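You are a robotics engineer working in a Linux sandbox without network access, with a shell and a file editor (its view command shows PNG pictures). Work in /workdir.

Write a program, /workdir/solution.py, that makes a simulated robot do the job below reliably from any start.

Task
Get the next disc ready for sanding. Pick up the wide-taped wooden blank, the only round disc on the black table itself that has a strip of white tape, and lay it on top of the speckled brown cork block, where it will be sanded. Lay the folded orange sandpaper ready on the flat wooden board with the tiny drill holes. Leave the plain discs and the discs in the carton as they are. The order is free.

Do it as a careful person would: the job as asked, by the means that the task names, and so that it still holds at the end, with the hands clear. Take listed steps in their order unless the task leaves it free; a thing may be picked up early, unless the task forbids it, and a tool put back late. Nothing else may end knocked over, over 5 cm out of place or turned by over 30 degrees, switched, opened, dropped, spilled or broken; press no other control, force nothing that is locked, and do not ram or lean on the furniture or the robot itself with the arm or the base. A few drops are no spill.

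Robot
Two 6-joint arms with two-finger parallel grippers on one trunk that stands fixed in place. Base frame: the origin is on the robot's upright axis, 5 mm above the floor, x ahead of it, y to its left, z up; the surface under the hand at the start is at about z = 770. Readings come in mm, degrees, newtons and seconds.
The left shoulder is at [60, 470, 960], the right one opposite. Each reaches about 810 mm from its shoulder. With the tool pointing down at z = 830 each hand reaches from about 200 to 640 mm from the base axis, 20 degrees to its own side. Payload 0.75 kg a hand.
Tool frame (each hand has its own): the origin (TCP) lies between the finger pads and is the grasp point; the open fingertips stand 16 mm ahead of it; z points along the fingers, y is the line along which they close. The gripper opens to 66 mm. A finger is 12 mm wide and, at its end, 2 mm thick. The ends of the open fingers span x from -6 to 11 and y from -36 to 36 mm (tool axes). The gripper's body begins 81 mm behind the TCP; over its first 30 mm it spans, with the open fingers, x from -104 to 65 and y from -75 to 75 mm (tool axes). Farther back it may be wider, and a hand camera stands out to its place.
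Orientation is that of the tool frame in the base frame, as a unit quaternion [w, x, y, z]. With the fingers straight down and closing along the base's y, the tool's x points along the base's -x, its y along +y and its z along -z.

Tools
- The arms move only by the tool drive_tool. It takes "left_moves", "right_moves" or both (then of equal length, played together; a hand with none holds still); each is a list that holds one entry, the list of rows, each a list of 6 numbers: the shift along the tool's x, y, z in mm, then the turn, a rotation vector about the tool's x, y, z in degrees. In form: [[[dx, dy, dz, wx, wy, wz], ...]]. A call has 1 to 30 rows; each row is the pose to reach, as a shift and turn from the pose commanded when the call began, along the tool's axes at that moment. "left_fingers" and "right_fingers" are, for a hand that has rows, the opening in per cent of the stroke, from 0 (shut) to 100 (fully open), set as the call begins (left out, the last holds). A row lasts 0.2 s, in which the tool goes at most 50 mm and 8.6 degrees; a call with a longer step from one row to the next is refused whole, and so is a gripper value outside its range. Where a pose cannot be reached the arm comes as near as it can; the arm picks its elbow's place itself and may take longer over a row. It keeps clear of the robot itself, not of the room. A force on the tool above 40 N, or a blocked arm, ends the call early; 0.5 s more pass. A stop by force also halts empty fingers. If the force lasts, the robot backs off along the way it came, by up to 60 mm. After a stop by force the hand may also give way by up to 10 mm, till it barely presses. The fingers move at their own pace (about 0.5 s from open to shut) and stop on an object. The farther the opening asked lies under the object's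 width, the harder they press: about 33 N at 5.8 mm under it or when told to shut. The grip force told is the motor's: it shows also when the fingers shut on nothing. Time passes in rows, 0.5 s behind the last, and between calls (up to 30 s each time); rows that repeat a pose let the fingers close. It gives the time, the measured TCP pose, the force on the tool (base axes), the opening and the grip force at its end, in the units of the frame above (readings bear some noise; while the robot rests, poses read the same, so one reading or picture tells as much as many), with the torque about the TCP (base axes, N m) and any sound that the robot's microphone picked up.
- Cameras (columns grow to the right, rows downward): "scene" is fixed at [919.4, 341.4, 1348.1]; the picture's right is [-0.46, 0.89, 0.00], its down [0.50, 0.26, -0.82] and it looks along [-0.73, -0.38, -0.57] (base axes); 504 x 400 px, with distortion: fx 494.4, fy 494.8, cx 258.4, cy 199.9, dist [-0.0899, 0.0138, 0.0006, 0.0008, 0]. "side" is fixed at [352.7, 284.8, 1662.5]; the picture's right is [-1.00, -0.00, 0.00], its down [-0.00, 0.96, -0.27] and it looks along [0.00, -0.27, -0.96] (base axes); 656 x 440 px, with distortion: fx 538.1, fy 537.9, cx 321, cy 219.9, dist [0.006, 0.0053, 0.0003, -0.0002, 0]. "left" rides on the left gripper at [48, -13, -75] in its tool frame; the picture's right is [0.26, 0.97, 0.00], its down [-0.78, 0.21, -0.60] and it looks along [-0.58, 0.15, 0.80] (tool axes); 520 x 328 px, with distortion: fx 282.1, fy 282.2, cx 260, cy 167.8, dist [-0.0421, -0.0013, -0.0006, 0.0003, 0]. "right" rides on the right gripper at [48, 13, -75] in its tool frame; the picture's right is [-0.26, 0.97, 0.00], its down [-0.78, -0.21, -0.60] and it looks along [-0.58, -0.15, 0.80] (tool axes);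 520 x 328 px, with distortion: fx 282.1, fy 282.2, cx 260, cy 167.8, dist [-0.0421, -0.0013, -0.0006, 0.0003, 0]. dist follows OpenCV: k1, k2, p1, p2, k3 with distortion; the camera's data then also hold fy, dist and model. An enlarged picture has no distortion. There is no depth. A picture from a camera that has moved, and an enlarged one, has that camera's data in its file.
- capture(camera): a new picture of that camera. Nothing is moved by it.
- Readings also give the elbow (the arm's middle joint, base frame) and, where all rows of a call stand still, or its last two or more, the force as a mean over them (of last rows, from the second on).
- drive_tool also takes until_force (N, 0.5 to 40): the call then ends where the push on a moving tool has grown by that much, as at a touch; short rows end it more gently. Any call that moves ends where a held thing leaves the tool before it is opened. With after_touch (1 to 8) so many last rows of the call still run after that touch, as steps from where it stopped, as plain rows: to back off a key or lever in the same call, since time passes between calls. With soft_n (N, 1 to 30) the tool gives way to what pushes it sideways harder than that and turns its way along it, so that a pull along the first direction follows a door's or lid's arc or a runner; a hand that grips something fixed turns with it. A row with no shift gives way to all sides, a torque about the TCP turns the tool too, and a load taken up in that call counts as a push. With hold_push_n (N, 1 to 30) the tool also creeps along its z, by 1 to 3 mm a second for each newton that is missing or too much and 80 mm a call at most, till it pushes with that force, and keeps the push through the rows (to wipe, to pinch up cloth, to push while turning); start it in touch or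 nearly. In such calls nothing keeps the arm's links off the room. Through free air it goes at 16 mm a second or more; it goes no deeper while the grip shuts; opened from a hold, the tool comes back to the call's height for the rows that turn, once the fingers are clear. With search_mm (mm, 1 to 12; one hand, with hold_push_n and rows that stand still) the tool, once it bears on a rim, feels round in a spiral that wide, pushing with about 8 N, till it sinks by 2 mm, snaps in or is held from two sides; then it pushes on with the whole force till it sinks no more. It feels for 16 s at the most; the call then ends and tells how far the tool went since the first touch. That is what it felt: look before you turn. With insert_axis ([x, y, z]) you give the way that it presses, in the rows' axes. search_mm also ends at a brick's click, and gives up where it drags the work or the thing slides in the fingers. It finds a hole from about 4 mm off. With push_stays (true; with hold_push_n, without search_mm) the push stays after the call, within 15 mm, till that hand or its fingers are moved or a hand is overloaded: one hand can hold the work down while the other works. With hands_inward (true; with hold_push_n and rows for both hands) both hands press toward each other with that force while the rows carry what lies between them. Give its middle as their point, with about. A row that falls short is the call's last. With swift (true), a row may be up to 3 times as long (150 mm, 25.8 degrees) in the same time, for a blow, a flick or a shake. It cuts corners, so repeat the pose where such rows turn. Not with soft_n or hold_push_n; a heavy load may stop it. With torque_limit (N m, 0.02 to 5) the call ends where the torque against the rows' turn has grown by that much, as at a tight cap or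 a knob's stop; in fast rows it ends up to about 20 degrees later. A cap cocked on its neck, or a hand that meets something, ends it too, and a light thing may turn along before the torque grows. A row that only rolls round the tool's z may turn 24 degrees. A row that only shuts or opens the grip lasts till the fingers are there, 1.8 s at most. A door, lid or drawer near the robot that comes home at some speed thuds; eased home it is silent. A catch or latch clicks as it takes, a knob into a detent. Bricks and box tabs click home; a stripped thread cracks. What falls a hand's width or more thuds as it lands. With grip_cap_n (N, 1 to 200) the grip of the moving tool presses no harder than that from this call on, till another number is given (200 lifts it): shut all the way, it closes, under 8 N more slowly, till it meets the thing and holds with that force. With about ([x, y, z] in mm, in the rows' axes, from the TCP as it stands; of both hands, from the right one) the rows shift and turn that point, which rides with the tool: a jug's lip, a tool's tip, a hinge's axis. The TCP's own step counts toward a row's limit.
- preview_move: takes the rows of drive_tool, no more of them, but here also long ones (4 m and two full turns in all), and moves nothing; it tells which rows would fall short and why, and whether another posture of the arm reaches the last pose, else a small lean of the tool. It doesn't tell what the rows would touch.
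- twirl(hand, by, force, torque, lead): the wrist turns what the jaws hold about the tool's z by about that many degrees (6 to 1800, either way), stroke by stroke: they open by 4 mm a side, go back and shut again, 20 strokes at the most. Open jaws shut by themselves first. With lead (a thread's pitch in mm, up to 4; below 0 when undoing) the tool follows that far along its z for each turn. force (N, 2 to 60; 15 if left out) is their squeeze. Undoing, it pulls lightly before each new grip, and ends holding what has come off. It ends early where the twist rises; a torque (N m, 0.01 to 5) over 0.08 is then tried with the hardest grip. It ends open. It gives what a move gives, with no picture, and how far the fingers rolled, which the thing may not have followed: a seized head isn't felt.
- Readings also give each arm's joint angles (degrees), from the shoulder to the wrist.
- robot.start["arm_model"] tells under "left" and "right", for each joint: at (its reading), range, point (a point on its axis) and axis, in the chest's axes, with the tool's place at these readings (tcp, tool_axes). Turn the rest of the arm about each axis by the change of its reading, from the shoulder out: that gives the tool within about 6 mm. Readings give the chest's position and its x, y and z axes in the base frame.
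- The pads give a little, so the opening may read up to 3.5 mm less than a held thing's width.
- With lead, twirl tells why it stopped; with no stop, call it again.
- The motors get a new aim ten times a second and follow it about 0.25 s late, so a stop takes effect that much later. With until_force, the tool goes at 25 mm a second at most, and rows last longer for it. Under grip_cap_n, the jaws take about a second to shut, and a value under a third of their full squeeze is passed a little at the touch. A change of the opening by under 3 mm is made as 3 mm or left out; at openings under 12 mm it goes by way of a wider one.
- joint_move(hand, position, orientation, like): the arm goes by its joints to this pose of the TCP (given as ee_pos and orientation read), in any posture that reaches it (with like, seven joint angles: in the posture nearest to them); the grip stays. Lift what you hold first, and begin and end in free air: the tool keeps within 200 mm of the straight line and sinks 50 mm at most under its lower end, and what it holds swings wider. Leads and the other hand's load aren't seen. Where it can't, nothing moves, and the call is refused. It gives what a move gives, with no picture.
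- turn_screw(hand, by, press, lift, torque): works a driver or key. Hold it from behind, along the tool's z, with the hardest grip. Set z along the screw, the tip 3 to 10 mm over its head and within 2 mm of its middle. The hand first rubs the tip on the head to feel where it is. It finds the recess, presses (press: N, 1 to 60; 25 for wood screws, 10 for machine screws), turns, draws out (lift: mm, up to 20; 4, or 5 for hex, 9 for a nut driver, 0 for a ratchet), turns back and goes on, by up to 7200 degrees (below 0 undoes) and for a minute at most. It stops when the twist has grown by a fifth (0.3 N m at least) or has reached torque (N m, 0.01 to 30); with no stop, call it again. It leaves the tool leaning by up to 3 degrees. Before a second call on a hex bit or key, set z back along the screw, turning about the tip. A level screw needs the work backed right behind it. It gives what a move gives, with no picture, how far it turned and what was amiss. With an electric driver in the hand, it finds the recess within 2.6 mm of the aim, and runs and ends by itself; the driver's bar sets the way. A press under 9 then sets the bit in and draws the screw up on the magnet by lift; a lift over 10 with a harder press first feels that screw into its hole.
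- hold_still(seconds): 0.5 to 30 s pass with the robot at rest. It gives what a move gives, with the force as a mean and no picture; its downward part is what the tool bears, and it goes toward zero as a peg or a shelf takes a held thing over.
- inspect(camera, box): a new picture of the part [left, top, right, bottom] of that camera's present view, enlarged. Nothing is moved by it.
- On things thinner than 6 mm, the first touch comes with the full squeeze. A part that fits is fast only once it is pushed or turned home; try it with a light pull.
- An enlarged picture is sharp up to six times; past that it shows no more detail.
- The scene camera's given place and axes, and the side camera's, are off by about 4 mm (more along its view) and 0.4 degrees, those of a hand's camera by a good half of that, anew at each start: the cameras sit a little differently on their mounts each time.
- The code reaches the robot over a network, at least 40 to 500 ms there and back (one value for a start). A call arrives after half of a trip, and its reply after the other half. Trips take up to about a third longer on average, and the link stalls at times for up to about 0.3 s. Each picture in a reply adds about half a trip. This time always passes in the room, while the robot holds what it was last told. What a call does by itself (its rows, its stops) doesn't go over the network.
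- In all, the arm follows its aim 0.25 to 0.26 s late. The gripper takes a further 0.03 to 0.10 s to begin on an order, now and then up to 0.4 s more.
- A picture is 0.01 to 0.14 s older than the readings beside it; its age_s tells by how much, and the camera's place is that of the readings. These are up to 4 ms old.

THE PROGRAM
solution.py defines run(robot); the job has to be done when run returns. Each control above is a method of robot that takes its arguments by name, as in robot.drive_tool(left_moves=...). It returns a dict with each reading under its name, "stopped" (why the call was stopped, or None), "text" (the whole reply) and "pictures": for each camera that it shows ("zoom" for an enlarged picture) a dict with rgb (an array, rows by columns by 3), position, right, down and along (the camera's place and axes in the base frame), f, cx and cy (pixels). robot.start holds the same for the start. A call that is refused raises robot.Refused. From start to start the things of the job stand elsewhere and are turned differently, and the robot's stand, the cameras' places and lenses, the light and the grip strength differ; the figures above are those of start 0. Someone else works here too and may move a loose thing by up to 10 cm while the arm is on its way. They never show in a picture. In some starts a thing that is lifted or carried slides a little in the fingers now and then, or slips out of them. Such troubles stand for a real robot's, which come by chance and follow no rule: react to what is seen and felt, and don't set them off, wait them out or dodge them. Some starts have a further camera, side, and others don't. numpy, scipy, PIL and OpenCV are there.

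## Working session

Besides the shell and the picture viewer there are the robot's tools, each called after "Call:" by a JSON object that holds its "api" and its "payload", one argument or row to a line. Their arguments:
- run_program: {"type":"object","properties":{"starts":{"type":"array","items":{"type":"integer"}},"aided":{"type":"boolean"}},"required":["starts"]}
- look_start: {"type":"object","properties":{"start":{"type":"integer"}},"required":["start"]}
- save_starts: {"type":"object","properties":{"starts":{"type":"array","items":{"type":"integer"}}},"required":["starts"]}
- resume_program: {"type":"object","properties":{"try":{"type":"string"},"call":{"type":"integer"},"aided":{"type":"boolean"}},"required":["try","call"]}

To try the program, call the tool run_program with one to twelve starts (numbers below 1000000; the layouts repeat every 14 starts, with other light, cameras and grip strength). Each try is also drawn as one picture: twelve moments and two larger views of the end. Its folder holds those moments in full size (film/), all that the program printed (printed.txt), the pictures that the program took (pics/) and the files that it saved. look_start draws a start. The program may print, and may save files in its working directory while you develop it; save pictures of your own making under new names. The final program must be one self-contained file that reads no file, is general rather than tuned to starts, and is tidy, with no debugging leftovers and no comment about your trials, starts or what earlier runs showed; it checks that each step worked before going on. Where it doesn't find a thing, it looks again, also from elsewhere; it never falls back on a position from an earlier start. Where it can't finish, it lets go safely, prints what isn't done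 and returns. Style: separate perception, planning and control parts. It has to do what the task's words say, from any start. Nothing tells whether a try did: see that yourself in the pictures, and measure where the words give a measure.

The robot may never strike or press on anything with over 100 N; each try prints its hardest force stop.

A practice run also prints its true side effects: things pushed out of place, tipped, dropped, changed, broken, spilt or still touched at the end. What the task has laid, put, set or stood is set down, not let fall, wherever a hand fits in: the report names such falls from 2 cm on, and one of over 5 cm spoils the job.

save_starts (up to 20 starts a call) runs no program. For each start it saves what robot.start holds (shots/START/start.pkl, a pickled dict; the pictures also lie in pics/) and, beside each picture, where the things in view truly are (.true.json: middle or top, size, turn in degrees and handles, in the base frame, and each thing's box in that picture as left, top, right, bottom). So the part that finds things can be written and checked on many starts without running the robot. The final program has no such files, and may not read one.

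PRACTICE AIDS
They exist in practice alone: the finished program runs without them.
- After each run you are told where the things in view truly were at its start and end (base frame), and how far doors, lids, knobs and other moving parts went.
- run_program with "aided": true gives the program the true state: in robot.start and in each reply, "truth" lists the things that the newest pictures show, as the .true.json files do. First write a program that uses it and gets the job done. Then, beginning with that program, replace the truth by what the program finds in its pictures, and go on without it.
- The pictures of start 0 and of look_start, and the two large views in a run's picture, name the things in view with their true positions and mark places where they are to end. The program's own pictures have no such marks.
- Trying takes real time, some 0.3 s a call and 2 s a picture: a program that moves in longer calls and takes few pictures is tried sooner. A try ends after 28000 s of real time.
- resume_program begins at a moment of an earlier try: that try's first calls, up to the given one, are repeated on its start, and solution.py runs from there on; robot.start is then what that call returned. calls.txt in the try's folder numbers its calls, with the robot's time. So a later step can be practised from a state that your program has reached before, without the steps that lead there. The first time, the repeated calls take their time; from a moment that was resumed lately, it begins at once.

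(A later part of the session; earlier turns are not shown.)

```bash
cd /workdir; mkdir -p dev; cat > dev/summ.py <<'E'
import pickle,json,glob,sys,os
for s in sorted(int(os.path.basename(p)) for p in glob.glob('shots/*')):
    d=pickle.load(open(f'shots/{s}/start.pkl','rb'))
    T={}
    for f in glob.glob(f'shots/{s}/pics/*.true.json'):
        for t in json.load(open(f))['things']:
            if 'centre' in t:
                if t['name']=='white tape strip' and t['size'][1]<14: continue
                T.setdefault(t['name'],[t,[]])[1].append(os.path.basename(f)[4:6])
    print('== ',s,list(d['pictures']),d['pictures']['scene']['position'],d['pictures']['scene']['rgb'].shape,d['pictures']['scene']['f'],d['pictures']['left']['rgb'].shape,d['pictures']['left']['f'],d['left_ee_pos'],d['right_ee_pos'],d['chest position'])
    for n in ['wide-taped wooden blank','white tape strip','sanding block','scrap backing board','folded sandpaper']:
        if n in T:
            t,c=T[n]; print('   ',n,{k:v for k,v in t.items() if k not in('name','box')},c)
        else: print('    MISSING',n)
E
python3 dev/summ.py
python3 - <<'E'
import pickle,cv2,numpy as np
for k in range(0,20,6):
    ims=[]
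    for s in range(k,min(k+6,20)):
        d=pickle.load(open(f'/workdir/shots/{s}/start.pkl','rb'))
        im=d['pictures']['scene']['rgb'][:,:,::-1]
        c=np.zeros((480,660,3),np.uint8); h,w=im.shape[:2]; c[:min(h,480),:min(w,660)]=im[:480,:660]
        cv2.putText(c,str(s),(5,20),0,0.7,(0,255,255),2); ims.append(c)
    while len(ims)<6: ims.append(ims[0]*0)
    cv2.imwrite(f'/workdir/dev/scenes{k}.png',np.vstack([np.hstack(ims[:3]),np.hstack(ims[3:])]))
E
```

```text
==  0 ['scene', 'right', 'left', 'side'] [ 919.4  341.4 1348.1] (400, 504, 3) 494.4 (328, 520, 3) 282.1 [309.8, 171.8, 1058.0] [336.7, -107.4, 1006.7] [-0.2, -0.0, 959.9]
    wide-taped wooden blank {'centre': [384.0, 13.0, 771.0], 'size': [50.0, 50.0, 3.0], 'yaw': -92.0, 'tilt': 0, 'foot_top_z': [770.0, 773.0]} ['si', 'sc', 'ri', 'le']
    white tape strip {'centre': [381.0, 15.0, 773.0], 'size': [34.0, 15.0, 0.0], 'yaw': -88.0, 'tilt': 0, 'foot_top_z': [773.0, 773.0]} ['si', 'sc', 'ri', 'le']
    sanding block {'centre': [403.0, 264.0, 785.0], 'size': [110.0, 62.0, 30.0], 'yaw': -33.0, 'tilt': 0, 'foot_top_z': [770.0, 800.0]} ['si', 'sc', 'ri', 'le']
    scrap backing board {'centre': [406.0, -96.0, 779.0], 'size': [130.0, 90.0, 18.0], 'yaw': 73.0, 'tilt': 0, 'foot_top_z': [770.0, 788.0]} ['si', 'sc', 'ri', 'le']
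    folded sandpaper {'centre': [540.0, -79.0, 780.0], 'corners': [[576.0, -96.0, 774.0], [567.0, -48.0, 770.0], [504.0, -59.0, 770.0], [513.0, -107.0, 774.0]], 'top_z': 801.0, 'own_corners': [[504.0, -59.0, 770.0], [506.0, -67.0, 801.0], [569.0, -56.0, 801.0], [567.0, -48.0, 770.0]], 'lies_open': 0.53} ['si', 'sc', 'ri', 'le']
==  1 ['scene', 'right', 'left', 'side'] [1214.9  -68.4 1549.7] (400, 504, 3) 494.4 (328, 520, 3) 282.1 [334.7, 116.4, 998.4] [411.9, -232.3, 1010.6] [-0.2, 0.1, 959.9]
    wide-taped wooden blank {'centre': [409.0, 27.0, 767.0], 'size': [50.0, 50.0, 3.0], 'yaw': -96.0, 'tilt': 0, 'foot_top_z': [766.0, 769.0]} ['si', 'sc', 'ri', 'le']
    MISSING white tape strip
    sanding block {'centre': [306.0, 34.0, 781.0], 'size': [110.0, 62.0, 30.0], 'yaw': -25.0, 'tilt': 0, 'foot_top_z': [766.0, 796.0]} ['si', 'sc', 'ri', 'le']
    MISSING scrap backing board
    folded sandpaper {'centre': [559.0, -75.0, 776.0], 'corners': [[593.0, -94.0, 770.0], [588.0, -45.0, 766.0], [524.0, -52.0, 766.0], [529.0, -101.0, 770.0]], 'top_z': 797.0, 'own_corners': [[524.0, -52.0, 766.0], [525.0, -61.0, 797.0], [589.0, -54.0, 797.0], [588.0, -45.0, 766.0]], 'lies_open': 0.53} ['si', 'sc', 'ri', 'le']
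==  2 ['scene', 'right', 'left', 'side'] [ -52.  -370.3 1559.4] (400, 504, 3) 470.5 (328, 520, 3) 282.1 [285.3, 51.4, 1074.0] [407.5, -254.7, 995.2] [-0.2, 0.1, 960.0]
    wide-taped wooden blank {'centre': [367.0, -37.0, 777.0], 'size': [50.0, 50.0, 3.0], 'yaw': -90.0, 'tilt': 0, 'foot_top_z': [776.0, 779.0]} ['si', 'sc', 'ri', 'le']
    MISSING white tape strip
    sanding block {'centre': [281.0, 70.0, 791.0], 'size': [110.0, 62.0, 30.0], 'yaw': 124.0, 'tilt': 0, 'foot_top_z': [776.0, 806.0]} ['si', 'sc', 'ri', 'le']
    MISSING scrap backing board
    folded sandpaper {'centre': [526.0, -124.0, 786.0], 'corners': [[562.0, -139.0, 780.0], [552.0, -92.0, 776.0], [490.0, -105.0, 776.0], [500.0, -152.0, 780.0]], 'top_z': 807.0, 'own_corners': [[490.0, -105.0, 776.0], [491.0, -113.0, 807.0], [554.0, -100.0, 807.0], [552.0, -92.0, 776.0]], 'lies_open': 0.53} ['si', 'sc', 'ri', 'le']
==  3 ['scene', 'right', 'left', 'side'] [ 856.8  360.5 1351.7] (400, 504, 3) 494.4 (328, 520, 3) 282.1 [276.7, 88.0, 1084.3] [312.9, -166.2, 1066.5] [-0.1, 0.1, 960.3]
    wide-taped wooden blank {'centre': [424.0, -6.0, 782.0], 'size': [50.0, 50.0, 3.0], 'yaw': -86.0, 'tilt': 0, 'foot_top_z': [780.0, 783.0]} ['si', 'sc', 'ri', 'le']
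    white tape strip {'centre': [421.0, -4.0, 784.0], 'size': [34.0, 15.0, 0.0], 'yaw': -82.0, 'tilt': 0, 'foot_top_z': [783.0, 784.0]} ['si', 'sc', 'ri', 'le']
    sanding block {'centre': [339.0, 106.0, 795.0], 'size': [110.0, 62.0, 30.0], 'yaw': 118.0, 'tilt': 0, 'foot_top_z': [780.0, 810.0]} ['si', 'sc', 'ri', 'le']
    scrap backing board {'centre': [375.0, -125.0, 789.0], 'size': [130.0, 90.0, 18.0], 'yaw': 85.0, 'tilt': 0, 'foot_top_z': [780.0, 798.0]} ['si', 'sc', 'ri', 'le']
    folded sandpaper {'centre': [589.0, -82.0, 790.0], 'corners': [[626.0, -95.0, 785.0], [613.0, -48.0, 781.0], [551.0, -65.0, 781.0], [564.0, -112.0, 785.0]], 'top_z': 812.0, 'own_corners': [[551.0, -65.0, 781.0], [553.0, -73.0, 812.0], [615.0, -56.0, 812.0], [613.0, -48.0, 781.0]], 'lies_open': 0.53} ['si', 'sc', 'ri', 'le']
==  4 ['scene', 'right', 'left', 'side'] [ 825.3 -243.2 1394. ] (400, 504, 3) 436.3 (328, 520, 3) 282.1 [356.9, 218.2, 1024.3] [333.3, -119.3, 986.9] [0.0, -0.1, 960.0]
    wide-taped wooden blank {'centre': [407.0, 86.0, 777.0], 'size': [50.0, 50.0, 3.0], 'yaw': -84.0, 'tilt': 0, 'foot_top_z': [775.0, 778.0]} ['si', 'sc', 'ri', 'le']
    MISSING white tape strip
    sanding block {'centre': [361.0, 173.0, 790.0], 'size': [110.0, 62.0, 30.0], 'yaw': -119.0, 'tilt': 0, 'foot_top_z': [775.0, 805.0]} ['si', 'sc', 'ri', 'le']
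    scrap backing board {'centre': [374.0, -1.0, 784.0], 'size': [130.0, 90.0, 18.0], 'yaw': 16.0, 'tilt': 0, 'foot_top_z': [775.0, 793.0]} ['si', 'sc', 'ri', 'le']
    folded sandpaper {'centre': [575.0, 17.0, 785.0], 'corners': [[612.0, 5.0, 779.0], [597.0, 52.0, 775.0], [536.0, 32.0, 775.0], [551.0, -14.0, 779.0]], 'top_z': 806.0, 'own_corners': [[536.0, 32.0, 775.0], [539.0, 24.0, 806.0], [600.0, 44.0, 806.0], [597.0, 52.0, 775.0]], 'lies_open': 0.53} ['si', 'sc', 'ri', 'le']
==  5 ['scene', 'right', 'left', 'side'] [ 761.5  329.9 1447. ] (400, 504, 3) 494.4 (328, 520, 3) 282.1 [331.9, 124.4, 997.2] [323.6, -144.3, 1018.0] [-0.1, -0.0, 959.9]
    wide-taped wooden blank {'centre': [378.0, 42.0, 782.0], 'size': [50.0, 50.0, 3.0], 'yaw': -89.0, 'tilt': 0, 'foot_top_z': [781.0, 784.0]} ['si', 'sc', 'ri', 'le']
    white tape strip {'centre': [375.0, 44.0, 784.0], 'size': [34.0, 15.0, 0.0], 'yaw': -85.0, 'tilt': 0, 'foot_top_z': [784.0, 784.0]} ['si', 'sc', 'ri', 'le']
    sanding block {'centre': [390.0, 158.0, 796.0], 'size': [110.0, 62.0, 30.0], 'yaw': -57.0, 'tilt': 0, 'foot_top_z': [781.0, 811.0]} ['si', 'sc', 'ri', 'le']
    scrap backing board {'centre': [323.0, -97.0, 790.0], 'size': [130.0, 90.0, 18.0], 'yaw': 82.0, 'tilt': 0, 'foot_top_z': [781.0, 799.0]} ['si', 'sc', 'ri', 'le']
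    folded sandpaper {'centre': [539.0, -42.0, 791.0], 'corners': [[575.0, -57.0, 785.0], [564.0, -10.0, 781.0], [502.0, -24.0, 781.0], [512.0, -71.0, 785.0]], 'top_z': 812.0, 'own_corners': [[502.0, -24.0, 781.0], [504.0, -32.0, 812.0], [566.0, -18.0, 812.0], [564.0, -10.0, 781.0]], 'lies_open': 0.53} ['si', 'sc', 'ri', 'le']
==  6 ['scene', 'right', 'left', 'side'] [1017.9 -456.9 1737.2] (400, 504, 3) 494.4 (328, 520, 3) 282.1 [334.8, 115.2, 1045.5] [360.3, -212.3, 1005.6] [0.2, -0.1, 960.1]
    wide-taped wooden blank {'centre': [437.0, -64.0, 783.0], 'size': [50.0, 50.0, 3.0], 'yaw': -85.0, 'tilt': 0, 'foot_top_z': [782.0, 785.0]} ['si', 'sc', 'ri', 'le']
    white tape strip {'centre': [434.0, -62.0, 785.0], 'size': [34.0, 15.0, 0.0], 'yaw': -81.0, 'tilt': 0, 'foot_top_z': [785.0, 785.0]} ['si', 'sc', 'ri', 'le']
    sanding block {'centre': [452.0, 195.0, 797.0], 'size': [110.0, 62.0, 30.0], 'yaw': -29.0, 'tilt': 0, 'foot_top_z': [782.0, 812.0]} ['si', 'sc', 'ri', 'le']
    scrap backing board {'centre': [353.0, -110.0, 791.0], 'size': [130.0, 90.0, 18.0], 'yaw': -76.0, 'tilt': 0, 'foot_top_z': [782.0, 800.0]} ['si', 'sc', 'ri', 'le']
    folded sandpaper {'centre': [604.0, -137.0, 792.0], 'corners': [[641.0, -149.0, 786.0], [627.0, -102.0, 782.0], [565.0, -121.0, 782.0], [579.0, -167.0, 786.0]], 'top_z': 813.0, 'own_corners': [[565.0, -121.0, 782.0], [568.0, -129.0, 813.0], [629.0, -110.0, 813.0], [627.0, -102.0, 782.0]], 'lies_open': 0.53} ['si', 'sc', 'ri', 'le']
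==  7 ['scene', 'right', 'left', 'side'] [ 687.1 -479.8 1478.6] (400, 504, 3) 439.6 (328, 520, 3) 282.1 [270.0, 106.7, 1072.8] [317.0, -158.0, 1064.5] [-0.1, 0.0, 960.1]
    wide-taped wooden blank {'centre': [419.0, -11.0, 783.0], 'size': [50.0, 50.0, 3.0], 'yaw': -84.0, 'tilt': 0, 'foot_top_z': [781.0, 784.0]} ['si', 'sc', 'ri', 'le']
    white tape strip {'centre': [416.0, -10.0, 785.0], 'size': [34.0, 15.0, 0.0], 'yaw': -80.0, 'tilt': 0, 'foot_top_z': [785.0, 785.0]} ['si', 'sc', 'ri', 'le']
    sanding block {'centre': [319.0, 165.0, 796.0], 'size': [110.0, 62.0, 30.0], 'yaw': -28.0, 'tilt': 0, 'foot_top_z': [781.0, 811.0]} ['si', 'sc', 'ri', 'le']
    scrap backing board {'centre': [363.0, -178.0, 790.0], 'size': [130.0, 90.0, 18.0], 'yaw': 96.0, 'tilt': 0, 'foot_top_z': [781.0, 799.0]} ['si', 'sc', 'ri', 'le']
    folded sandpaper {'centre': [587.0, -80.0, 792.0], 'corners': [[625.0, -92.0, 786.0], [610.0, -45.0, 782.0], [549.0, -65.0, 782.0], [564.0, -111.0, 786.0]], 'top_z': 813.0, 'own_corners': [[549.0, -65.0, 782.0], [551.0, -73.0, 813.0], [612.0, -53.0, 813.0], [610.0, -45.0, 782.0]], 'lies_open': 0.53} ['si', 'sc', 'ri', 'le']
==  8 ['scene', 'right', 'left', 'side'] [1106.9 -119.2 1700.7] (400, 504, 3) 494.4 (328, 520, 3) 282.1 [367.6, 198.1, 1035.5] [339.6, -99.1, 1020.5] [-0.1, -0.0, 960.2]
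    wide-taped wooden blank {'centre': [408.0, 78.0, 780.0], 'size': [50.0, 50.0, 3.0], 'yaw': -84.0, 'tilt': 0, 'foot_top_z': [778.0, 781.0]} ['si', 'sc', 'ri', 'le']
    white tape strip {'centre': [405.0, 80.0, 781.0], 'size': [34.0, 15.0, 0.0], 'yaw': -80.0, 'tilt': 0, 'foot_top_z': [781.0, 781.0]} ['si', 'sc', 'ri', 'le']
    sanding block {'centre': [297.0, 160.0, 793.0], 'size': [110.0, 62.0, 30.0], 'yaw': -111.0, 'tilt': 0, 'foot_top_z': [778.0, 808.0]} ['si', 'sc', 'ri', 'le']
    scrap backing board {'centre': [444.0, -36.0, 787.0], 'size': [130.0, 90.0, 18.0], 'yaw': 6.0, 'tilt': 0, 'foot_top_z': [778.0, 796.0]} ['si', 'sc', 'ri', 'le']
    folded sandpaper {'centre': [576.0, 10.0, 788.0], 'corners': [[614.0, -1.0, 782.0], [598.0, 45.0, 778.0], [538.0, 25.0, 778.0], [553.0, -21.0, 782.0]], 'top_z': 809.0, 'own_corners': [[538.0, 25.0, 778.0], [540.0, 17.0, 809.0], [601.0, 37.0, 809.0], [598.0, 45.0, 778.0]], 'lies_open': 0.53} ['si', 'sc', 'ri', 'le']
==  9 ['scene', 'right', 'left', 'side'] [ 835.5  318.8 1402.2] (400, 504, 3) 494.4 (328, 520, 3) 282.1 [379.5, 175.7, 983.4] [329.8, -128.9, 997.4] [-0.1, -0.1, 960.0]
    wide-taped wooden blank {'centre': [352.0, 44.0, 768.0], 'size': [50.0, 50.0, 3.0], 'yaw': -90.0, 'tilt': 0, 'foot_top_z': [766.0, 769.0]} ['si', 'sc', 'ri', 'le']
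    MISSING white tape strip
    sanding block {'centre': [300.0, 253.0, 781.0], 'size': [110.0, 62.0, 30.0], 'yaw': 86.0, 'tilt': 0, 'foot_top_z': [766.0, 796.0]} ['si', 'sc', 'ri', 'le']
    scrap backing board {'centre': [274.0, -87.0, 775.0], 'size': [130.0, 90.0, 18.0], 'yaw': -147.0, 'tilt': 0, 'foot_top_z': [766.0, 784.0]} ['si', 'sc', 'ri', 'le']
    folded sandpaper {'centre': [513.0, -42.0, 777.0], 'corners': [[549.0, -57.0, 771.0], [538.0, -9.0, 767.0], [476.0, -23.0, 767.0], [486.0, -71.0, 771.0]], 'top_z': 798.0, 'own_corners': [[476.0, -23.0, 767.0], [477.0, -31.0, 798.0], [540.0, -18.0, 798.0], [538.0, -9.0, 767.0]], 'lies_open': 0.53} ['si', 'sc', 'ri', 'le']
==  10 ['scene', 'right', 'left', 'side'] [ 761.9   44.4 1567.9] (400, 504, 3) 406.4 (328, 520, 3) 282.1 [347.3, 233.3, 988.0] [335.6, -114.1, 1053.0] [-0.0, 0.0, 960.2]
    wide-taped wooden blank {'centre': [420.0, 116.0, 782.0], 'size': [50.0, 50.0, 3.0], 'yaw': -95.0, 'tilt': 0, 'foot_top_z': [781.0, 784.0]} ['si', 'sc', 'ri', 'le']
    white tape strip {'centre': [417.0, 118.0, 784.0], 'size': [34.0, 15.0, 0.0], 'yaw': -91.0, 'tilt': 0, 'foot_top_z': [784.0, 784.0]} ['si', 'sc', 'ri', 'le']
    sanding block {'centre': [319.0, 195.0, 796.0], 'size': [110.0, 62.0, 30.0], 'yaw': 118.0, 'tilt': 0, 'foot_top_z': [781.0, 811.0]} ['si', 'sc', 'ri', 'le']
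    scrap backing board {'centre': [309.0, -37.0, 790.0], 'size': [130.0, 90.0, 18.0], 'yaw': 125.0, 'tilt': 0, 'foot_top_z': [781.0, 799.0]} ['si', 'sc', 'ri', 'le']
    folded sandpaper {'centre': [571.0, 16.0, 791.0], 'corners': [[606.0, -2.0, 785.0], [600.0, 46.0, 781.0], [536.0, 38.0, 781.0], [542.0, -10.0, 785.0]], 'top_z': 812.0, 'own_corners': [[536.0, 38.0, 781.0], [537.0, 30.0, 812.0], [601.0, 37.0, 812.0], [600.0, 46.0, 781.0]], 'lies_open': 0.53} ['si', 'sc', 'ri', 'le']
==  11 ['scene', 'right', 'left', 'side'] [ -33.9  349.7 1544.8] (400, 504, 3) 434.6 (328, 520, 3) 282.1 [421.5, 247.8, 980.4] [388.5, -152.1, 952.6] [-0.2, 0.0, 959.9]
    wide-taped wooden blank {'centre': [380.0, 27.0, 774.0], 'size': [50.0, 50.0, 3.0], 'yaw': -87.0, 'tilt': 0, 'foot_top_z': [772.0, 775.0]} ['si', 'sc', 'ri', 'le']
    MISSING white tape strip
    sanding block {'centre': [323.0, 207.0, 787.0], 'size': [110.0, 62.0, 30.0], 'yaw': 122.0, 'tilt': 0, 'foot_top_z': [772.0, 802.0]} ['si', 'sc', 'ri', 'le']
    scrap backing board {'centre': [362.0, -72.0, 781.0], 'size': [130.0, 90.0, 18.0], 'yaw': -26.0, 'tilt': 0, 'foot_top_z': [772.0, 790.0]} ['si', 'sc', 'ri', 'le']
    folded sandpaper {'centre': [544.0, -52.0, 783.0], 'corners': [[580.0, -65.0, 777.0], [568.0, -18.0, 773.0], [506.0, -35.0, 773.0], [518.0, -82.0, 777.0]], 'top_z': 804.0, 'own_corners': [[506.0, -35.0, 773.0], [508.0, -43.0, 804.0], [570.0, -26.0, 804.0], [568.0, -18.0, 773.0]], 'lies_open': 0.53} ['si', 'sc', 'ri', 'le']
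==  12 ['scene', 'right', 'left', 'side'] [ 627.4  427.6 1468.9] (400, 504, 3) 469.6 (328, 520, 3) 282.1 [317.5, 157.3, 1045.4] [273.0, -98.6, 1059.3] [0.0, 0.1, 959.9]
    wide-taped wooden blank {'centre': [417.0, -4.0, 779.0], 'size': [50.0, 50.0, 3.0], 'yaw': -84.0, 'tilt': 0, 'foot_top_z': [778.0, 781.0]} ['si', 'sc', 'ri', 'le']
    white tape strip {'centre': [413.0, -2.0, 781.0], 'size': [34.0, 15.0, 0.0], 'yaw': -80.0, 'tilt': 0, 'foot_top_z': [781.0, 781.0]} ['si', 'sc', 'ri', 'le']
    sanding block {'centre': [414.0, 136.0, 793.0], 'size': [110.0, 62.0, 30.0], 'yaw': -155.0, 'tilt': 0, 'foot_top_z': [778.0, 808.0]} ['si', 'sc', 'ri', 'le']
    scrap backing board {'centre': [428.0, -121.0, 787.0], 'size': [130.0, 90.0, 18.0], 'yaw': 90.0, 'tilt': 0, 'foot_top_z': [778.0, 796.0]} ['si', 'sc', 'ri', 'le']
    folded sandpaper {'centre': [584.0, -72.0, 788.0], 'corners': [[622.0, -84.0, 782.0], [607.0, -38.0, 778.0], [546.0, -57.0, 778.0], [561.0, -104.0, 782.0]], 'top_z': 809.0, 'own_corners': [[546.0, -57.0, 778.0], [548.0, -65.0, 809.0], [609.0, -46.0, 809.0], [607.0, -38.0, 778.0]], 'lies_open': 0.53} ['si', 'sc', 'ri', 'le']
==  13 ['scene', 'right', 'left', 'side'] [1159.8  337.7 1576.2] (400, 504, 3) 494.4 (328, 520, 3) 282.1 [318.0, 157.2, 1063.0] [335.7, -113.8, 1053.0] [0.2, -0.0, 960.0]
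    wide-taped wooden blank {'centre': [353.0, 16.0, 778.0], 'size': [50.0, 50.0, 3.0], 'yaw': -89.0, 'tilt': 0, 'foot_top_z': [776.0, 779.0]} ['si', 'sc', 'ri', 'le']
    MISSING white tape strip
    sanding block {'centre': [278.0, 252.0, 791.0], 'size': [110.0, 62.0, 30.0], 'yaw': -108.0, 'tilt': 0, 'foot_top_z': [776.0, 806.0]} ['si', 'sc', 'ri', 'le']
    scrap backing board {'centre': [296.0, -147.0, 785.0], 'size': [130.0, 90.0, 18.0], 'yaw': 100.0, 'tilt': 0, 'foot_top_z': [776.0, 794.0]} ['si', 'sc', 'ri', 'le']
    folded sandpaper {'centre': [514.0, -68.0, 786.0], 'corners': [[551.0, -82.0, 780.0], [540.0, -35.0, 776.0], [477.0, -49.0, 776.0], [488.0, -97.0, 780.0]], 'top_z': 808.0, 'own_corners': [[477.0, -49.0, 776.0], [479.0, -58.0, 808.0], [541.0, -43.0, 808.0], [540.0, -35.0, 776.0]], 'lies_open': 0.53} ['si', 'sc', 'ri', 'le']
==  14 ['scene', 'right', 'left', 'side'] [1172.9  575.7 1472.1] (400, 504, 3) 494.4 (328, 520, 3) 282.1 [372.5, 190.5, 972.5] [333.4, -117.1, 991.9] [-0.0, -0.0, 960.0]
    wide-taped wooden blank {'centre': [384.0, 13.0, 771.0], 'size': [50.0, 50.0, 3.0], 'yaw': -92.0, 'tilt': 0, 'foot_top_z': [770.0, 773.0]} ['si', 'sc', 'ri', 'le']
    white tape strip {'centre': [381.0, 15.0, 773.0], 'size': [34.0, 15.0, 0.0], 'yaw': -88.0, 'tilt': 0, 'foot_top_z': [773.0, 773.0]} ['si', 'sc', 'ri', 'le']
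    sanding block {'centre': [403.0, 264.0, 785.0], 'size': [110.0, 62.0, 30.0], 'yaw': -33.0, 'tilt': 0, 'foot_top_z': [770.0, 800.0]} ['si', 'sc', 'ri', 'le']
    scrap backing board {'centre': [406.0, -96.0, 779.0], 'size': [130.0, 90.0, 18.0], 'yaw': 73.0, 'tilt': 0, 'foot_top_z': [770.0, 788.0]} ['si', 'sc', 'ri', 'le']
    folded sandpaper {'centre': [540.0, -79.0, 780.0], 'corners': [[576.0, -96.0, 774.0], [567.0, -48.0, 770.0], [504.0, -59.0, 770.0], [513.0, -107.0, 774.0]], 'top_z': 801.0, 'own_corners': [[504.0, -59.0, 770.0], [506.0, -67.0, 801.0], [569.0, -57.0, 801.0], [567.0, -48.0, 770.0]], 'lies_open': 0.53} ['si', 'sc', 'ri', 'le']
==  15 ['scene', 'right', 'left', 'side'] [ 885.7 -184.5 1384.6] (400, 504, 3) 416.8 (328, 520, 3) 282.1 [329.1, 131.9, 1011.5] [428.9, -210.9, 967.8] [0.1, 0.0, 960.1]
    wide-taped wooden blank {'centre': [409.0, 27.0, 767.0], 'size': [50.0, 50.0, 3.0], 'yaw': -96.0, 'tilt': 0, 'foot_top_z': [766.0, 769.0]} ['si', 'sc', 'ri', 'le']
    MISSING white tape strip
    sanding block {'centre': [306.0, 34.0, 781.0], 'size': [110.0, 62.0, 30.0], 'yaw': -25.0, 'tilt': 0, 'foot_top_z': [766.0, 796.0]} ['si', 'sc', 'ri', 'le']
    MISSING scrap backing board
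    folded sandpaper {'centre': [559.0, -75.0, 776.0], 'corners': [[593.0, -94.0, 770.0], [588.0, -45.0, 766.0], [524.0, -52.0, 766.0], [529.0, -101.0, 770.0]], 'top_z': 797.0, 'own_corners': [[524.0, -52.0, 766.0], [525.0, -61.0, 797.0], [589.0, -54.0, 797.0], [588.0, -45.0, 766.0]], 'lies_open': 0.53} ['si', 'sc', 'ri', 'le']
==  16 ['scene', 'right', 'left', 'side'] [-118.6 -354.7 1502.4] (400, 504, 3) 490.3 (328, 520, 3) 282.1 [348.3, 65.1, 1036.3] [396.3, -213.0, 1013.0] [-0.1, -0.2, 960.0]
    wide-taped wooden blank {'centre': [367.0, -37.0, 777.0], 'size': [50.0, 50.0, 3.0], 'yaw': -90.0, 'tilt': 0, 'foot_top_z': [776.0, 779.0]} ['si', 'sc', 'ri', 'le']
    MISSING white tape strip
    sanding block {'centre': [281.0, 70.0, 791.0], 'size': [110.0, 62.0, 30.0], 'yaw': 124.0, 'tilt': 0, 'foot_top_z': [776.0, 806.0]} ['si', 'sc', 'ri', 'le']
    MISSING scrap backing board
    folded sandpaper {'centre': [526.0, -124.0, 786.0], 'corners': [[562.0, -139.0, 780.0], [552.0, -92.0, 776.0], [490.0, -105.0, 776.0], [500.0, -152.0, 780.0]], 'top_z': 807.0, 'own_corners': [[490.0, -105.0, 776.0], [491.0, -113.0, 807.0], [554.0, -100.0, 807.0], [552.0, -92.0, 776.0]], 'lies_open': 0.53} ['si', 'sc', 'ri', 'le']
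==  17 ['scene', 'right', 'left', 'side'] [ 684.7  405.2 1471.9] (400, 504, 3) 460.4 (328, 520, 3) 282.1 [277.7, 85.2, 1076.3] [311.9, -167.5, 1067.7] [-0.0, -0.0, 959.8]
    wide-taped wooden blank {'centre': [424.0, -6.0, 782.0], 'size': [50.0, 50.0, 3.0], 'yaw': -86.0, 'tilt': 0, 'foot_top_z': [780.0, 783.0]} ['si', 'sc', 'ri', 'le']
    white tape strip {'centre': [421.0, -4.0, 784.0], 'size': [34.0, 15.0, 0.0], 'yaw': -82.0, 'tilt': 0, 'foot_top_z': [783.0, 784.0]} ['si', 'sc', 'ri', 'le']
    sanding block {'centre': [339.0, 106.0, 795.0], 'size': [110.0, 62.0, 30.0], 'yaw': 118.0, 'tilt': 0, 'foot_top_z': [780.0, 810.0]} ['si', 'sc', 'ri', 'le']
    scrap backing board {'centre': [375.0, -125.0, 789.0], 'size': [130.0, 90.0, 18.0], 'yaw': 85.0, 'tilt': 0, 'foot_top_z': [780.0, 798.0]} ['si', 'sc', 'ri', 'le']
    folded sandpaper {'centre': [589.0, -82.0, 790.0], 'corners': [[626.0, -95.0, 785.0], [613.0, -48.0, 781.0], [551.0, -65.0, 781.0], [564.0, -112.0, 785.0]], 'top_z': 812.0, 'own_corners': [[551.0, -65.0, 781.0], [553.0, -73.0, 812.0], [615.0, -56.0, 812.0], [613.0, -48.0, 781.0]], 'lies_open': 0.53} ['si', 'sc', 'ri', 'le']
==  18 ['scene', 'right', 'left', 'side'] [ 811.2 -216.1 1429.3] (400, 504, 3) 424.7 (328, 520, 3) 282.1 [337.5, 246.5, 1037.0] [273.8, -97.0, 1063.2] [-0.1, 0.1, 960.0]
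    wide-taped wooden blank {'centre': [407.0, 86.0, 777.0], 'size': [50.0, 50.0, 3.0], 'yaw': -84.0, 'tilt': 0, 'foot_top_z': [775.0, 778.0]} ['si', 'sc', 'ri', 'le']
    white tape strip {'centre': [404.0, 88.0, 778.0], 'size': [34.0, 15.0, 0.0], 'yaw': -80.0, 'tilt': 0, 'foot_top_z': [778.0, 778.0]} ['si', 'sc', 'ri', 'le']
    sanding block {'centre': [361.0, 173.0, 790.0], 'size': [110.0, 62.0, 30.0], 'yaw': -119.0, 'tilt': 0, 'foot_top_z': [775.0, 805.0]} ['si', 'sc', 'ri', 'le']
    scrap backing board {'centre': [374.0, -1.0, 784.0], 'size': [130.0, 90.0, 18.0], 'yaw': 16.0, 'tilt': 0, 'foot_top_z': [775.0, 793.0]} ['si', 'sc', 'ri', 'le']
    folded sandpaper {'centre': [575.0, 17.0, 785.0], 'corners': [[612.0, 5.0, 779.0], [597.0, 52.0, 775.0], [536.0, 32.0, 775.0], [551.0, -14.0, 779.0]], 'top_z': 806.0, 'own_corners': [[536.0, 32.0, 775.0], [539.0, 24.0, 806.0], [600.0, 44.0, 806.0], [597.0, 52.0, 775.0]], 'lies_open': 0.53} ['si', 'sc', 'ri', 'le']
==  19 ['scene', 'right', 'left', 'side'] [ 817.   247.1 1436.1] (400, 504, 3) 469.8 (328, 520, 3) 282.1 [309.1, 174.3, 1084.9] [340.1, -98.5, 996.7] [-0.0, -0.1, 959.9]
    wide-taped wooden blank {'centre': [378.0, 41.0, 782.0], 'size': [50.0, 50.0, 3.0], 'yaw': -89.0, 'tilt': 0, 'foot_top_z': [781.0, 784.0]} ['si', 'sc', 'ri', 'le']
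    MISSING white tape strip
    sanding block {'centre': [390.0, 158.0, 796.0], 'size': [110.0, 62.0, 30.0], 'yaw': -57.0, 'tilt': 0, 'foot_top_z': [781.0, 811.0]} ['si', 'sc', 'ri', 'le']
    scrap backing board {'centre': [323.0, -97.0, 790.0], 'size': [130.0, 90.0, 18.0], 'yaw': 82.0, 'tilt': 0, 'foot_top_z': [781.0, 799.0]} ['si', 'sc', 'ri', 'le']
    folded sandpaper {'centre': [539.0, -42.0, 791.0], 'corners': [[575.0, -57.0, 785.0], [564.0, -10.0, 781.0], [502.0, -24.0, 781.0], [512.0, -71.0, 785.0]], 'top_z': 812.0, 'own_corners': [[502.0, -24.0, 781.0], [504.0, -32.0, 812.0], [566.0, -18.0, 812.0], [564.0, -10.0, 781.0]], 'lies_open': 0.53} ['si', 'sc', 'ri', 'le']
```

View /workdir/dev/scenes0.png

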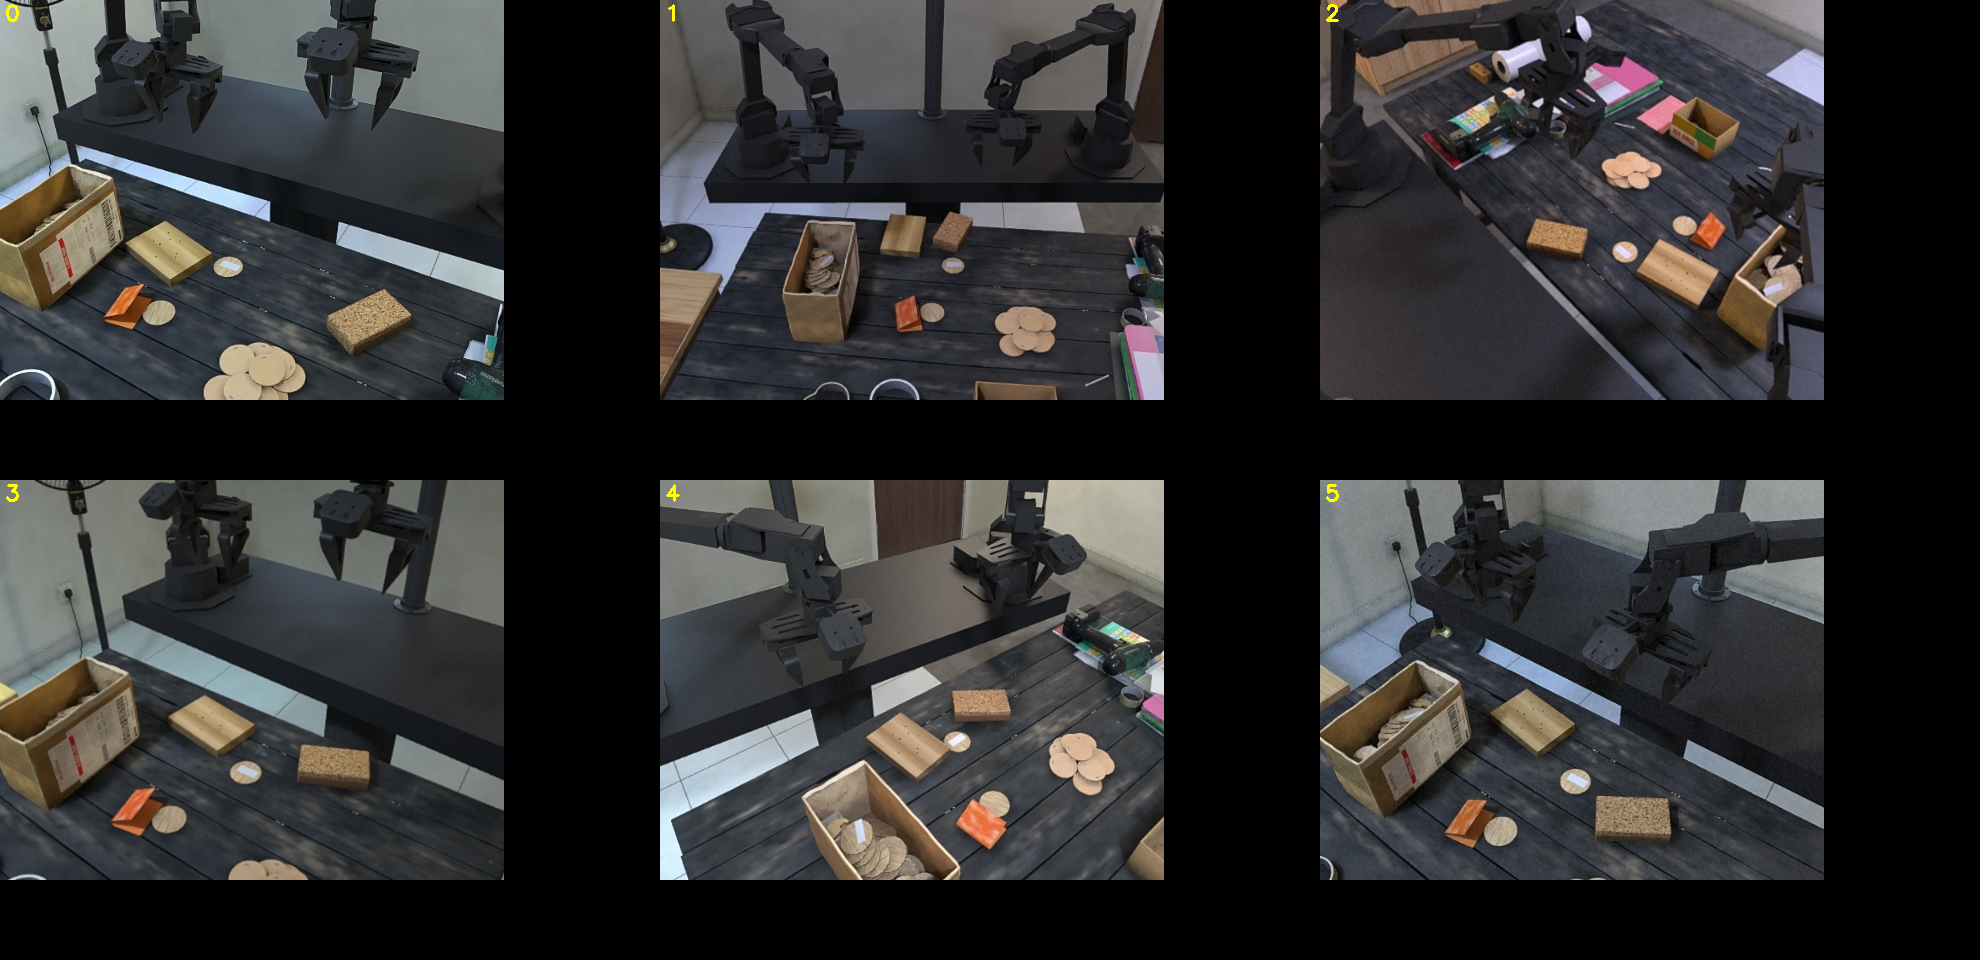

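View /workdir/dev/scenes6.png

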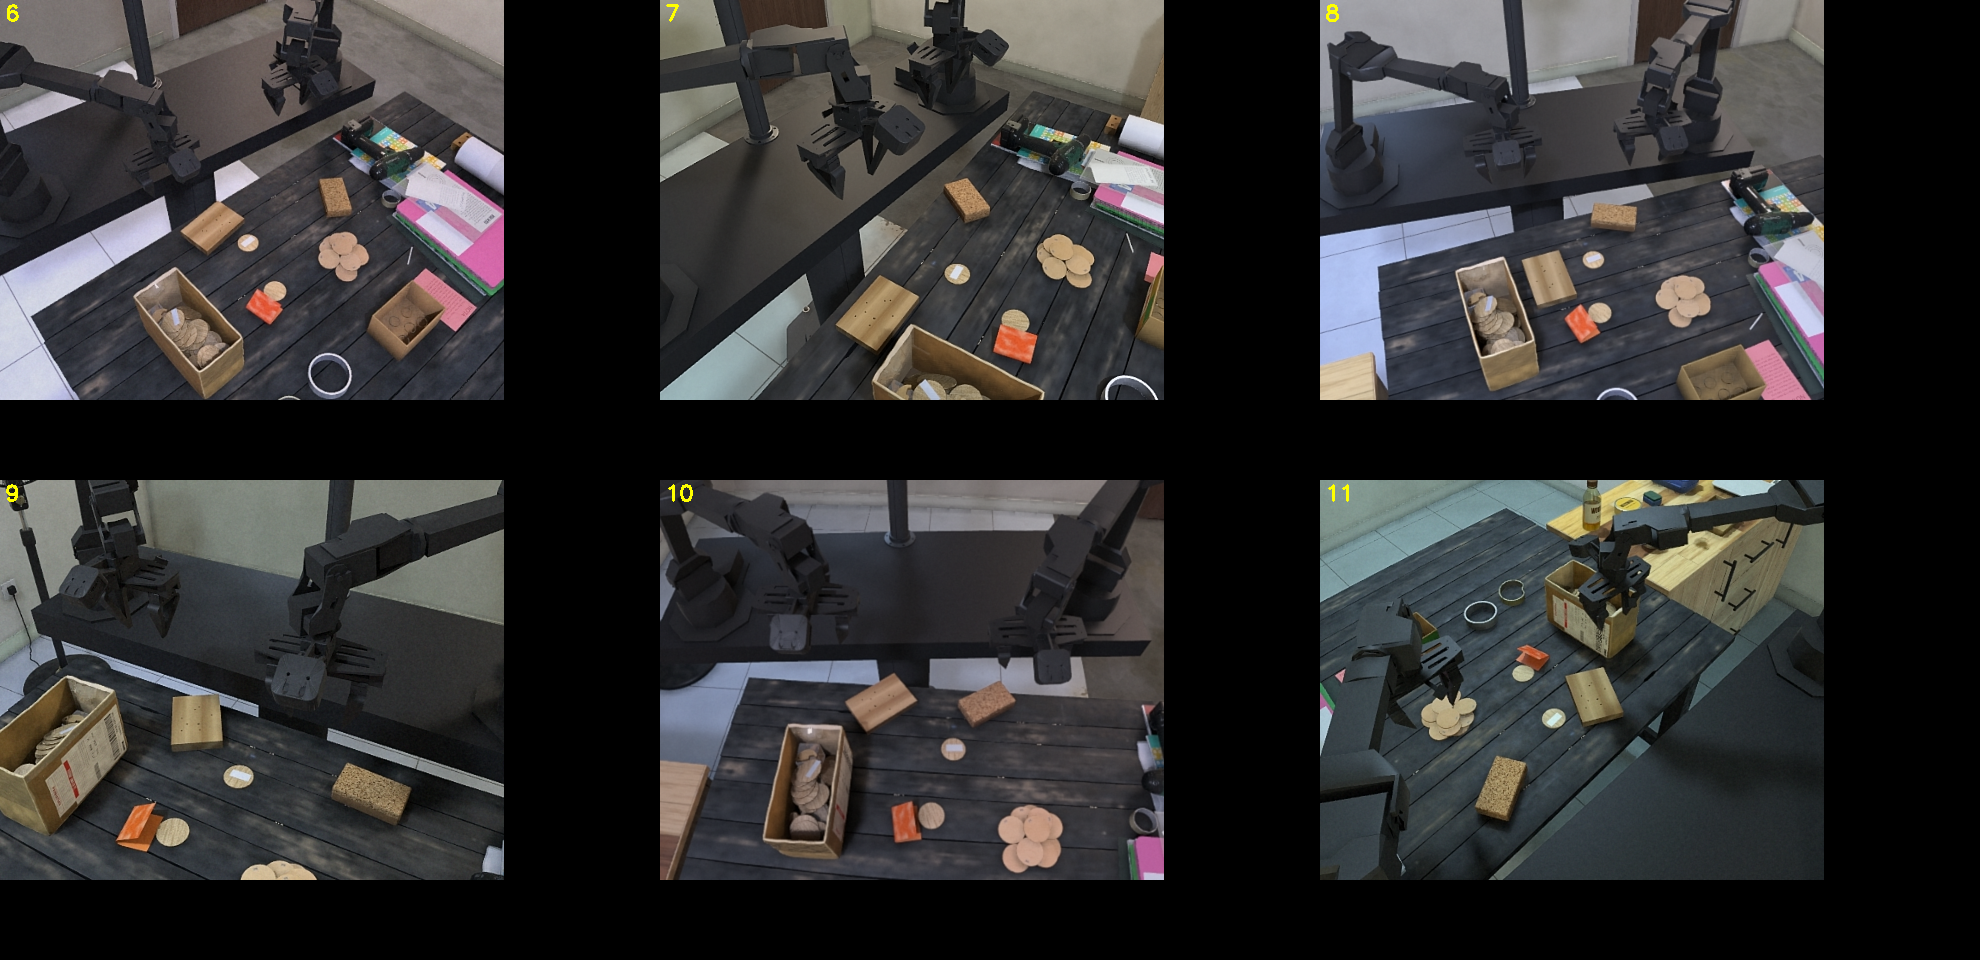

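View /workdir/dev/scenes12.png

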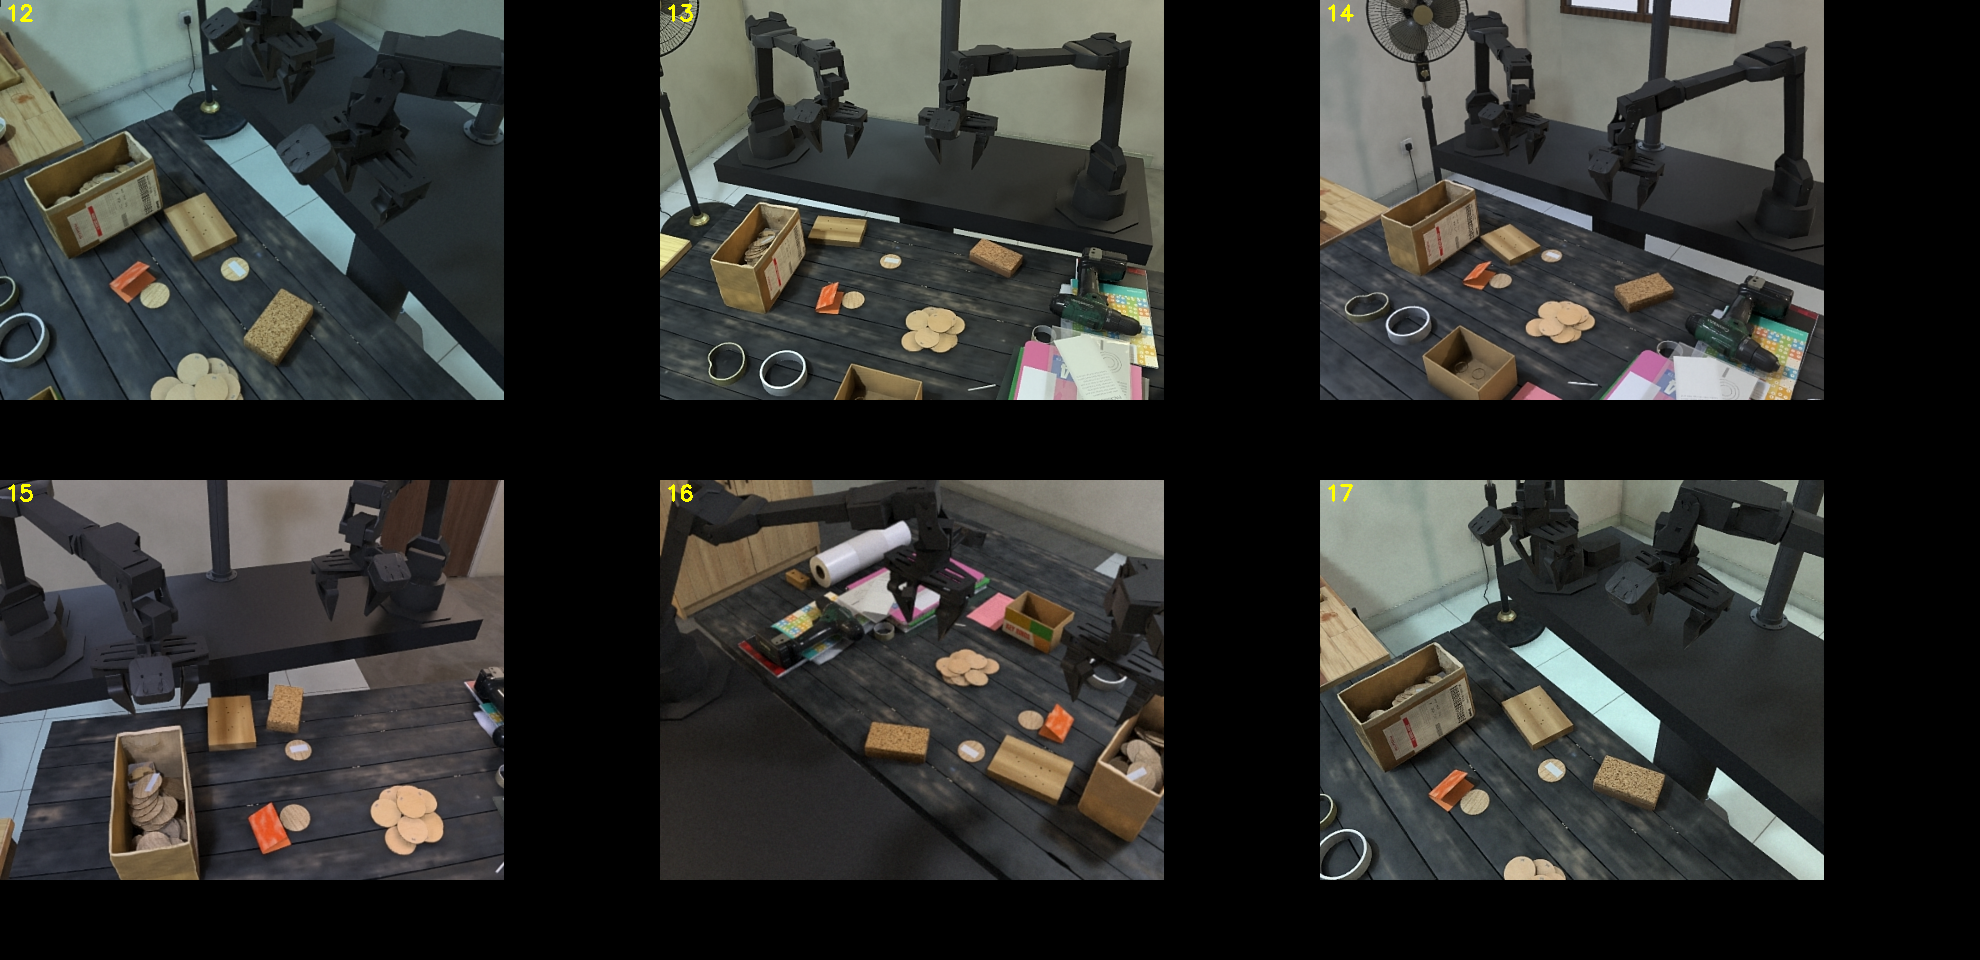

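```bash
cd /workdir; cat > dev/lib0.py <<'E'
import numpy as np, pickle
from scipy.spatial.transform import Rotation as Rot
LOG=[]
def quatR(q): return Rot.from_quat([q[1],q[2],q[3],q[0]]).as_matrix()
def Rquat(R):
    q=Rot.from_matrix(R).as_quat(); return [q[3],q[0],q[1],q[2]]
DOWN=np.diag([-1.,1,-1])
def Rz(a): return Rot.from_euler('z',a,degrees=True).as_matrix()
def Rx(a): return Rot.from_euler('x',a,degrees=True).as_matrix()
def Ry(a): return Rot.from_euler('y',a,degrees=True).as_matrix()
def rec(tag,r,**kw):
    LOG.append((tag,r,kw)); return r
def dump(): pickle.dump(LOG,open('log.pkl','wb'))
def truth(r,name):
    for t in r['truth'] if isinstance(r['truth'],list) else r['truth']['things']:
        if t['name']==name and 'centre' in t: return t
class Arm:
    def __init__(s,robot,side):
        s.robot=robot; s.side=side; s.r=robot.start
        s.p=np.array(s.r[side+'_ee_pos'],float); s.R=quatR(s.r[side+'_orientation'])
    def meas(s): return np.array(s.r[s.side+'_ee_pos']),quatR(s.r[s.side+'_orientation'])
    def move(s,p=None,R=None,step=40,hold=0,fingers=None,tag='',**kw):
        p=s.p if p is None else np.array(p,float); R=s.R if R is None else R
        d=s.R.T@(p-s.p); w=Rot.from_matrix(s.R.T@R).as_rotvec(degrees=True)
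        n=int(max(1,np.ceil(np.linalg.norm(d)/step),np.ceil(np.linalg.norm(w)/8)))
        rows=[list(np.r_[d,w]*(i+1)/n) for i in range(n)]; rows+= [rows[-1]]*hold
        a={s.side+'_moves':[rows]}; a.update(kw)
        if fingers is not None: a[s.side+'_fingers']=fingers
        s.r=s.robot.drive_tool(**a); s.p,s.R=p,R
        rec(tag,s.r,side=s.side,p=p,R=R)
        mp,mR=s.meas()
        print(tag,s.side,'t',s.r['clock'],'cmd',p.round(1),'err',(mp-p).round(1),'rerr',Rot.from_matrix(mR@R.T).as_rotvec(degrees=True).round(2),'F',s.r[s.side+'_wrist_force'],'M',s.r[s.side+'_moment'],'w',s.r[s.side+'_grip_width'],s.r[s.side+'_finger_force'],'stop',s.r['stopped'],list(s.r['pictures']))
        return s.r
E
cat dev/lib0.py > solution.py; cat >> solution.py <<'E'
def run(robot):
    r=robot.start; rec('start',r)
    print(type(r['truth']), r['truth'])
    print([m for m in dir(robot) if not m.startswith('_')])
    d=np.array(truth(r,'wide-taped wooden blank')['centre']); sp=np.array(truth(r,'folded sandpaper')['centre'])
    z=rec('z1',robot.inspect(camera='scene',box=[90,270,190,345])); print(z['text'], z['pictures']['zoom']['rgb'].shape,{k:v for k,v in z['pictures']['zoom'].items() if k!='rgb'})
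    z=rec('z2',robot.inspect(camera='scene',box=[90,200,430,380])); print(z['text'], z['pictures']['zoom']['rgb'].shape)
    L=Arm(robot,'left'); Rr=Arm(robot,'right')
    r=Rr.move([300,-300,1050],DOWN,tag='park'); print(r['text'])
    L.move([d[0],d[1],950],DOWN,tag='a')
    L.move(tag='a2',hold=2)
    L.move([d[0],d[1],880],DOWN,tag='b')
    rec('c',robot.capture(camera='left'))
    L.move([d[0],d[1],830],DOWN,tag='c')
    z=rec('c',robot.capture(camera='left'));print(z['text'])
    z=rec('z3',robot.inspect(camera='left',box=[0,0,520,328])); print(z['pictures']['zoom']['rgb'].shape)
    z=rec('z3',robot.inspect(camera='left',box=[140,0,400,200])); print(z['pictures']['zoom']['rgb'].shape)
    L.move([d[0],d[1]+100,830],DOWN,tag='d')
    for zz in [815,805,800,797,794,791,788,785,782,779,776,773,779,785,791,800,830]:
        L.move([d[0],d[1]+100,zz],DOWN,tag='down',hold=2)
    r=L.move([d[0],d[1]+100,770],DOWN,tag='until',step=4,until_force=5); print(r['text'])
    L.p,L.R=L.meas()
    L.move(tag='still',hold=2)
    L.move(L.p+[0,0,100],tag='up',hold=2)
    L.move([sp[0],sp[1]+30,900],DOWN,tag='sp')
    rec('c',robot.capture(camera='left'))
    dump()
E
```

```text
(no output)
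```

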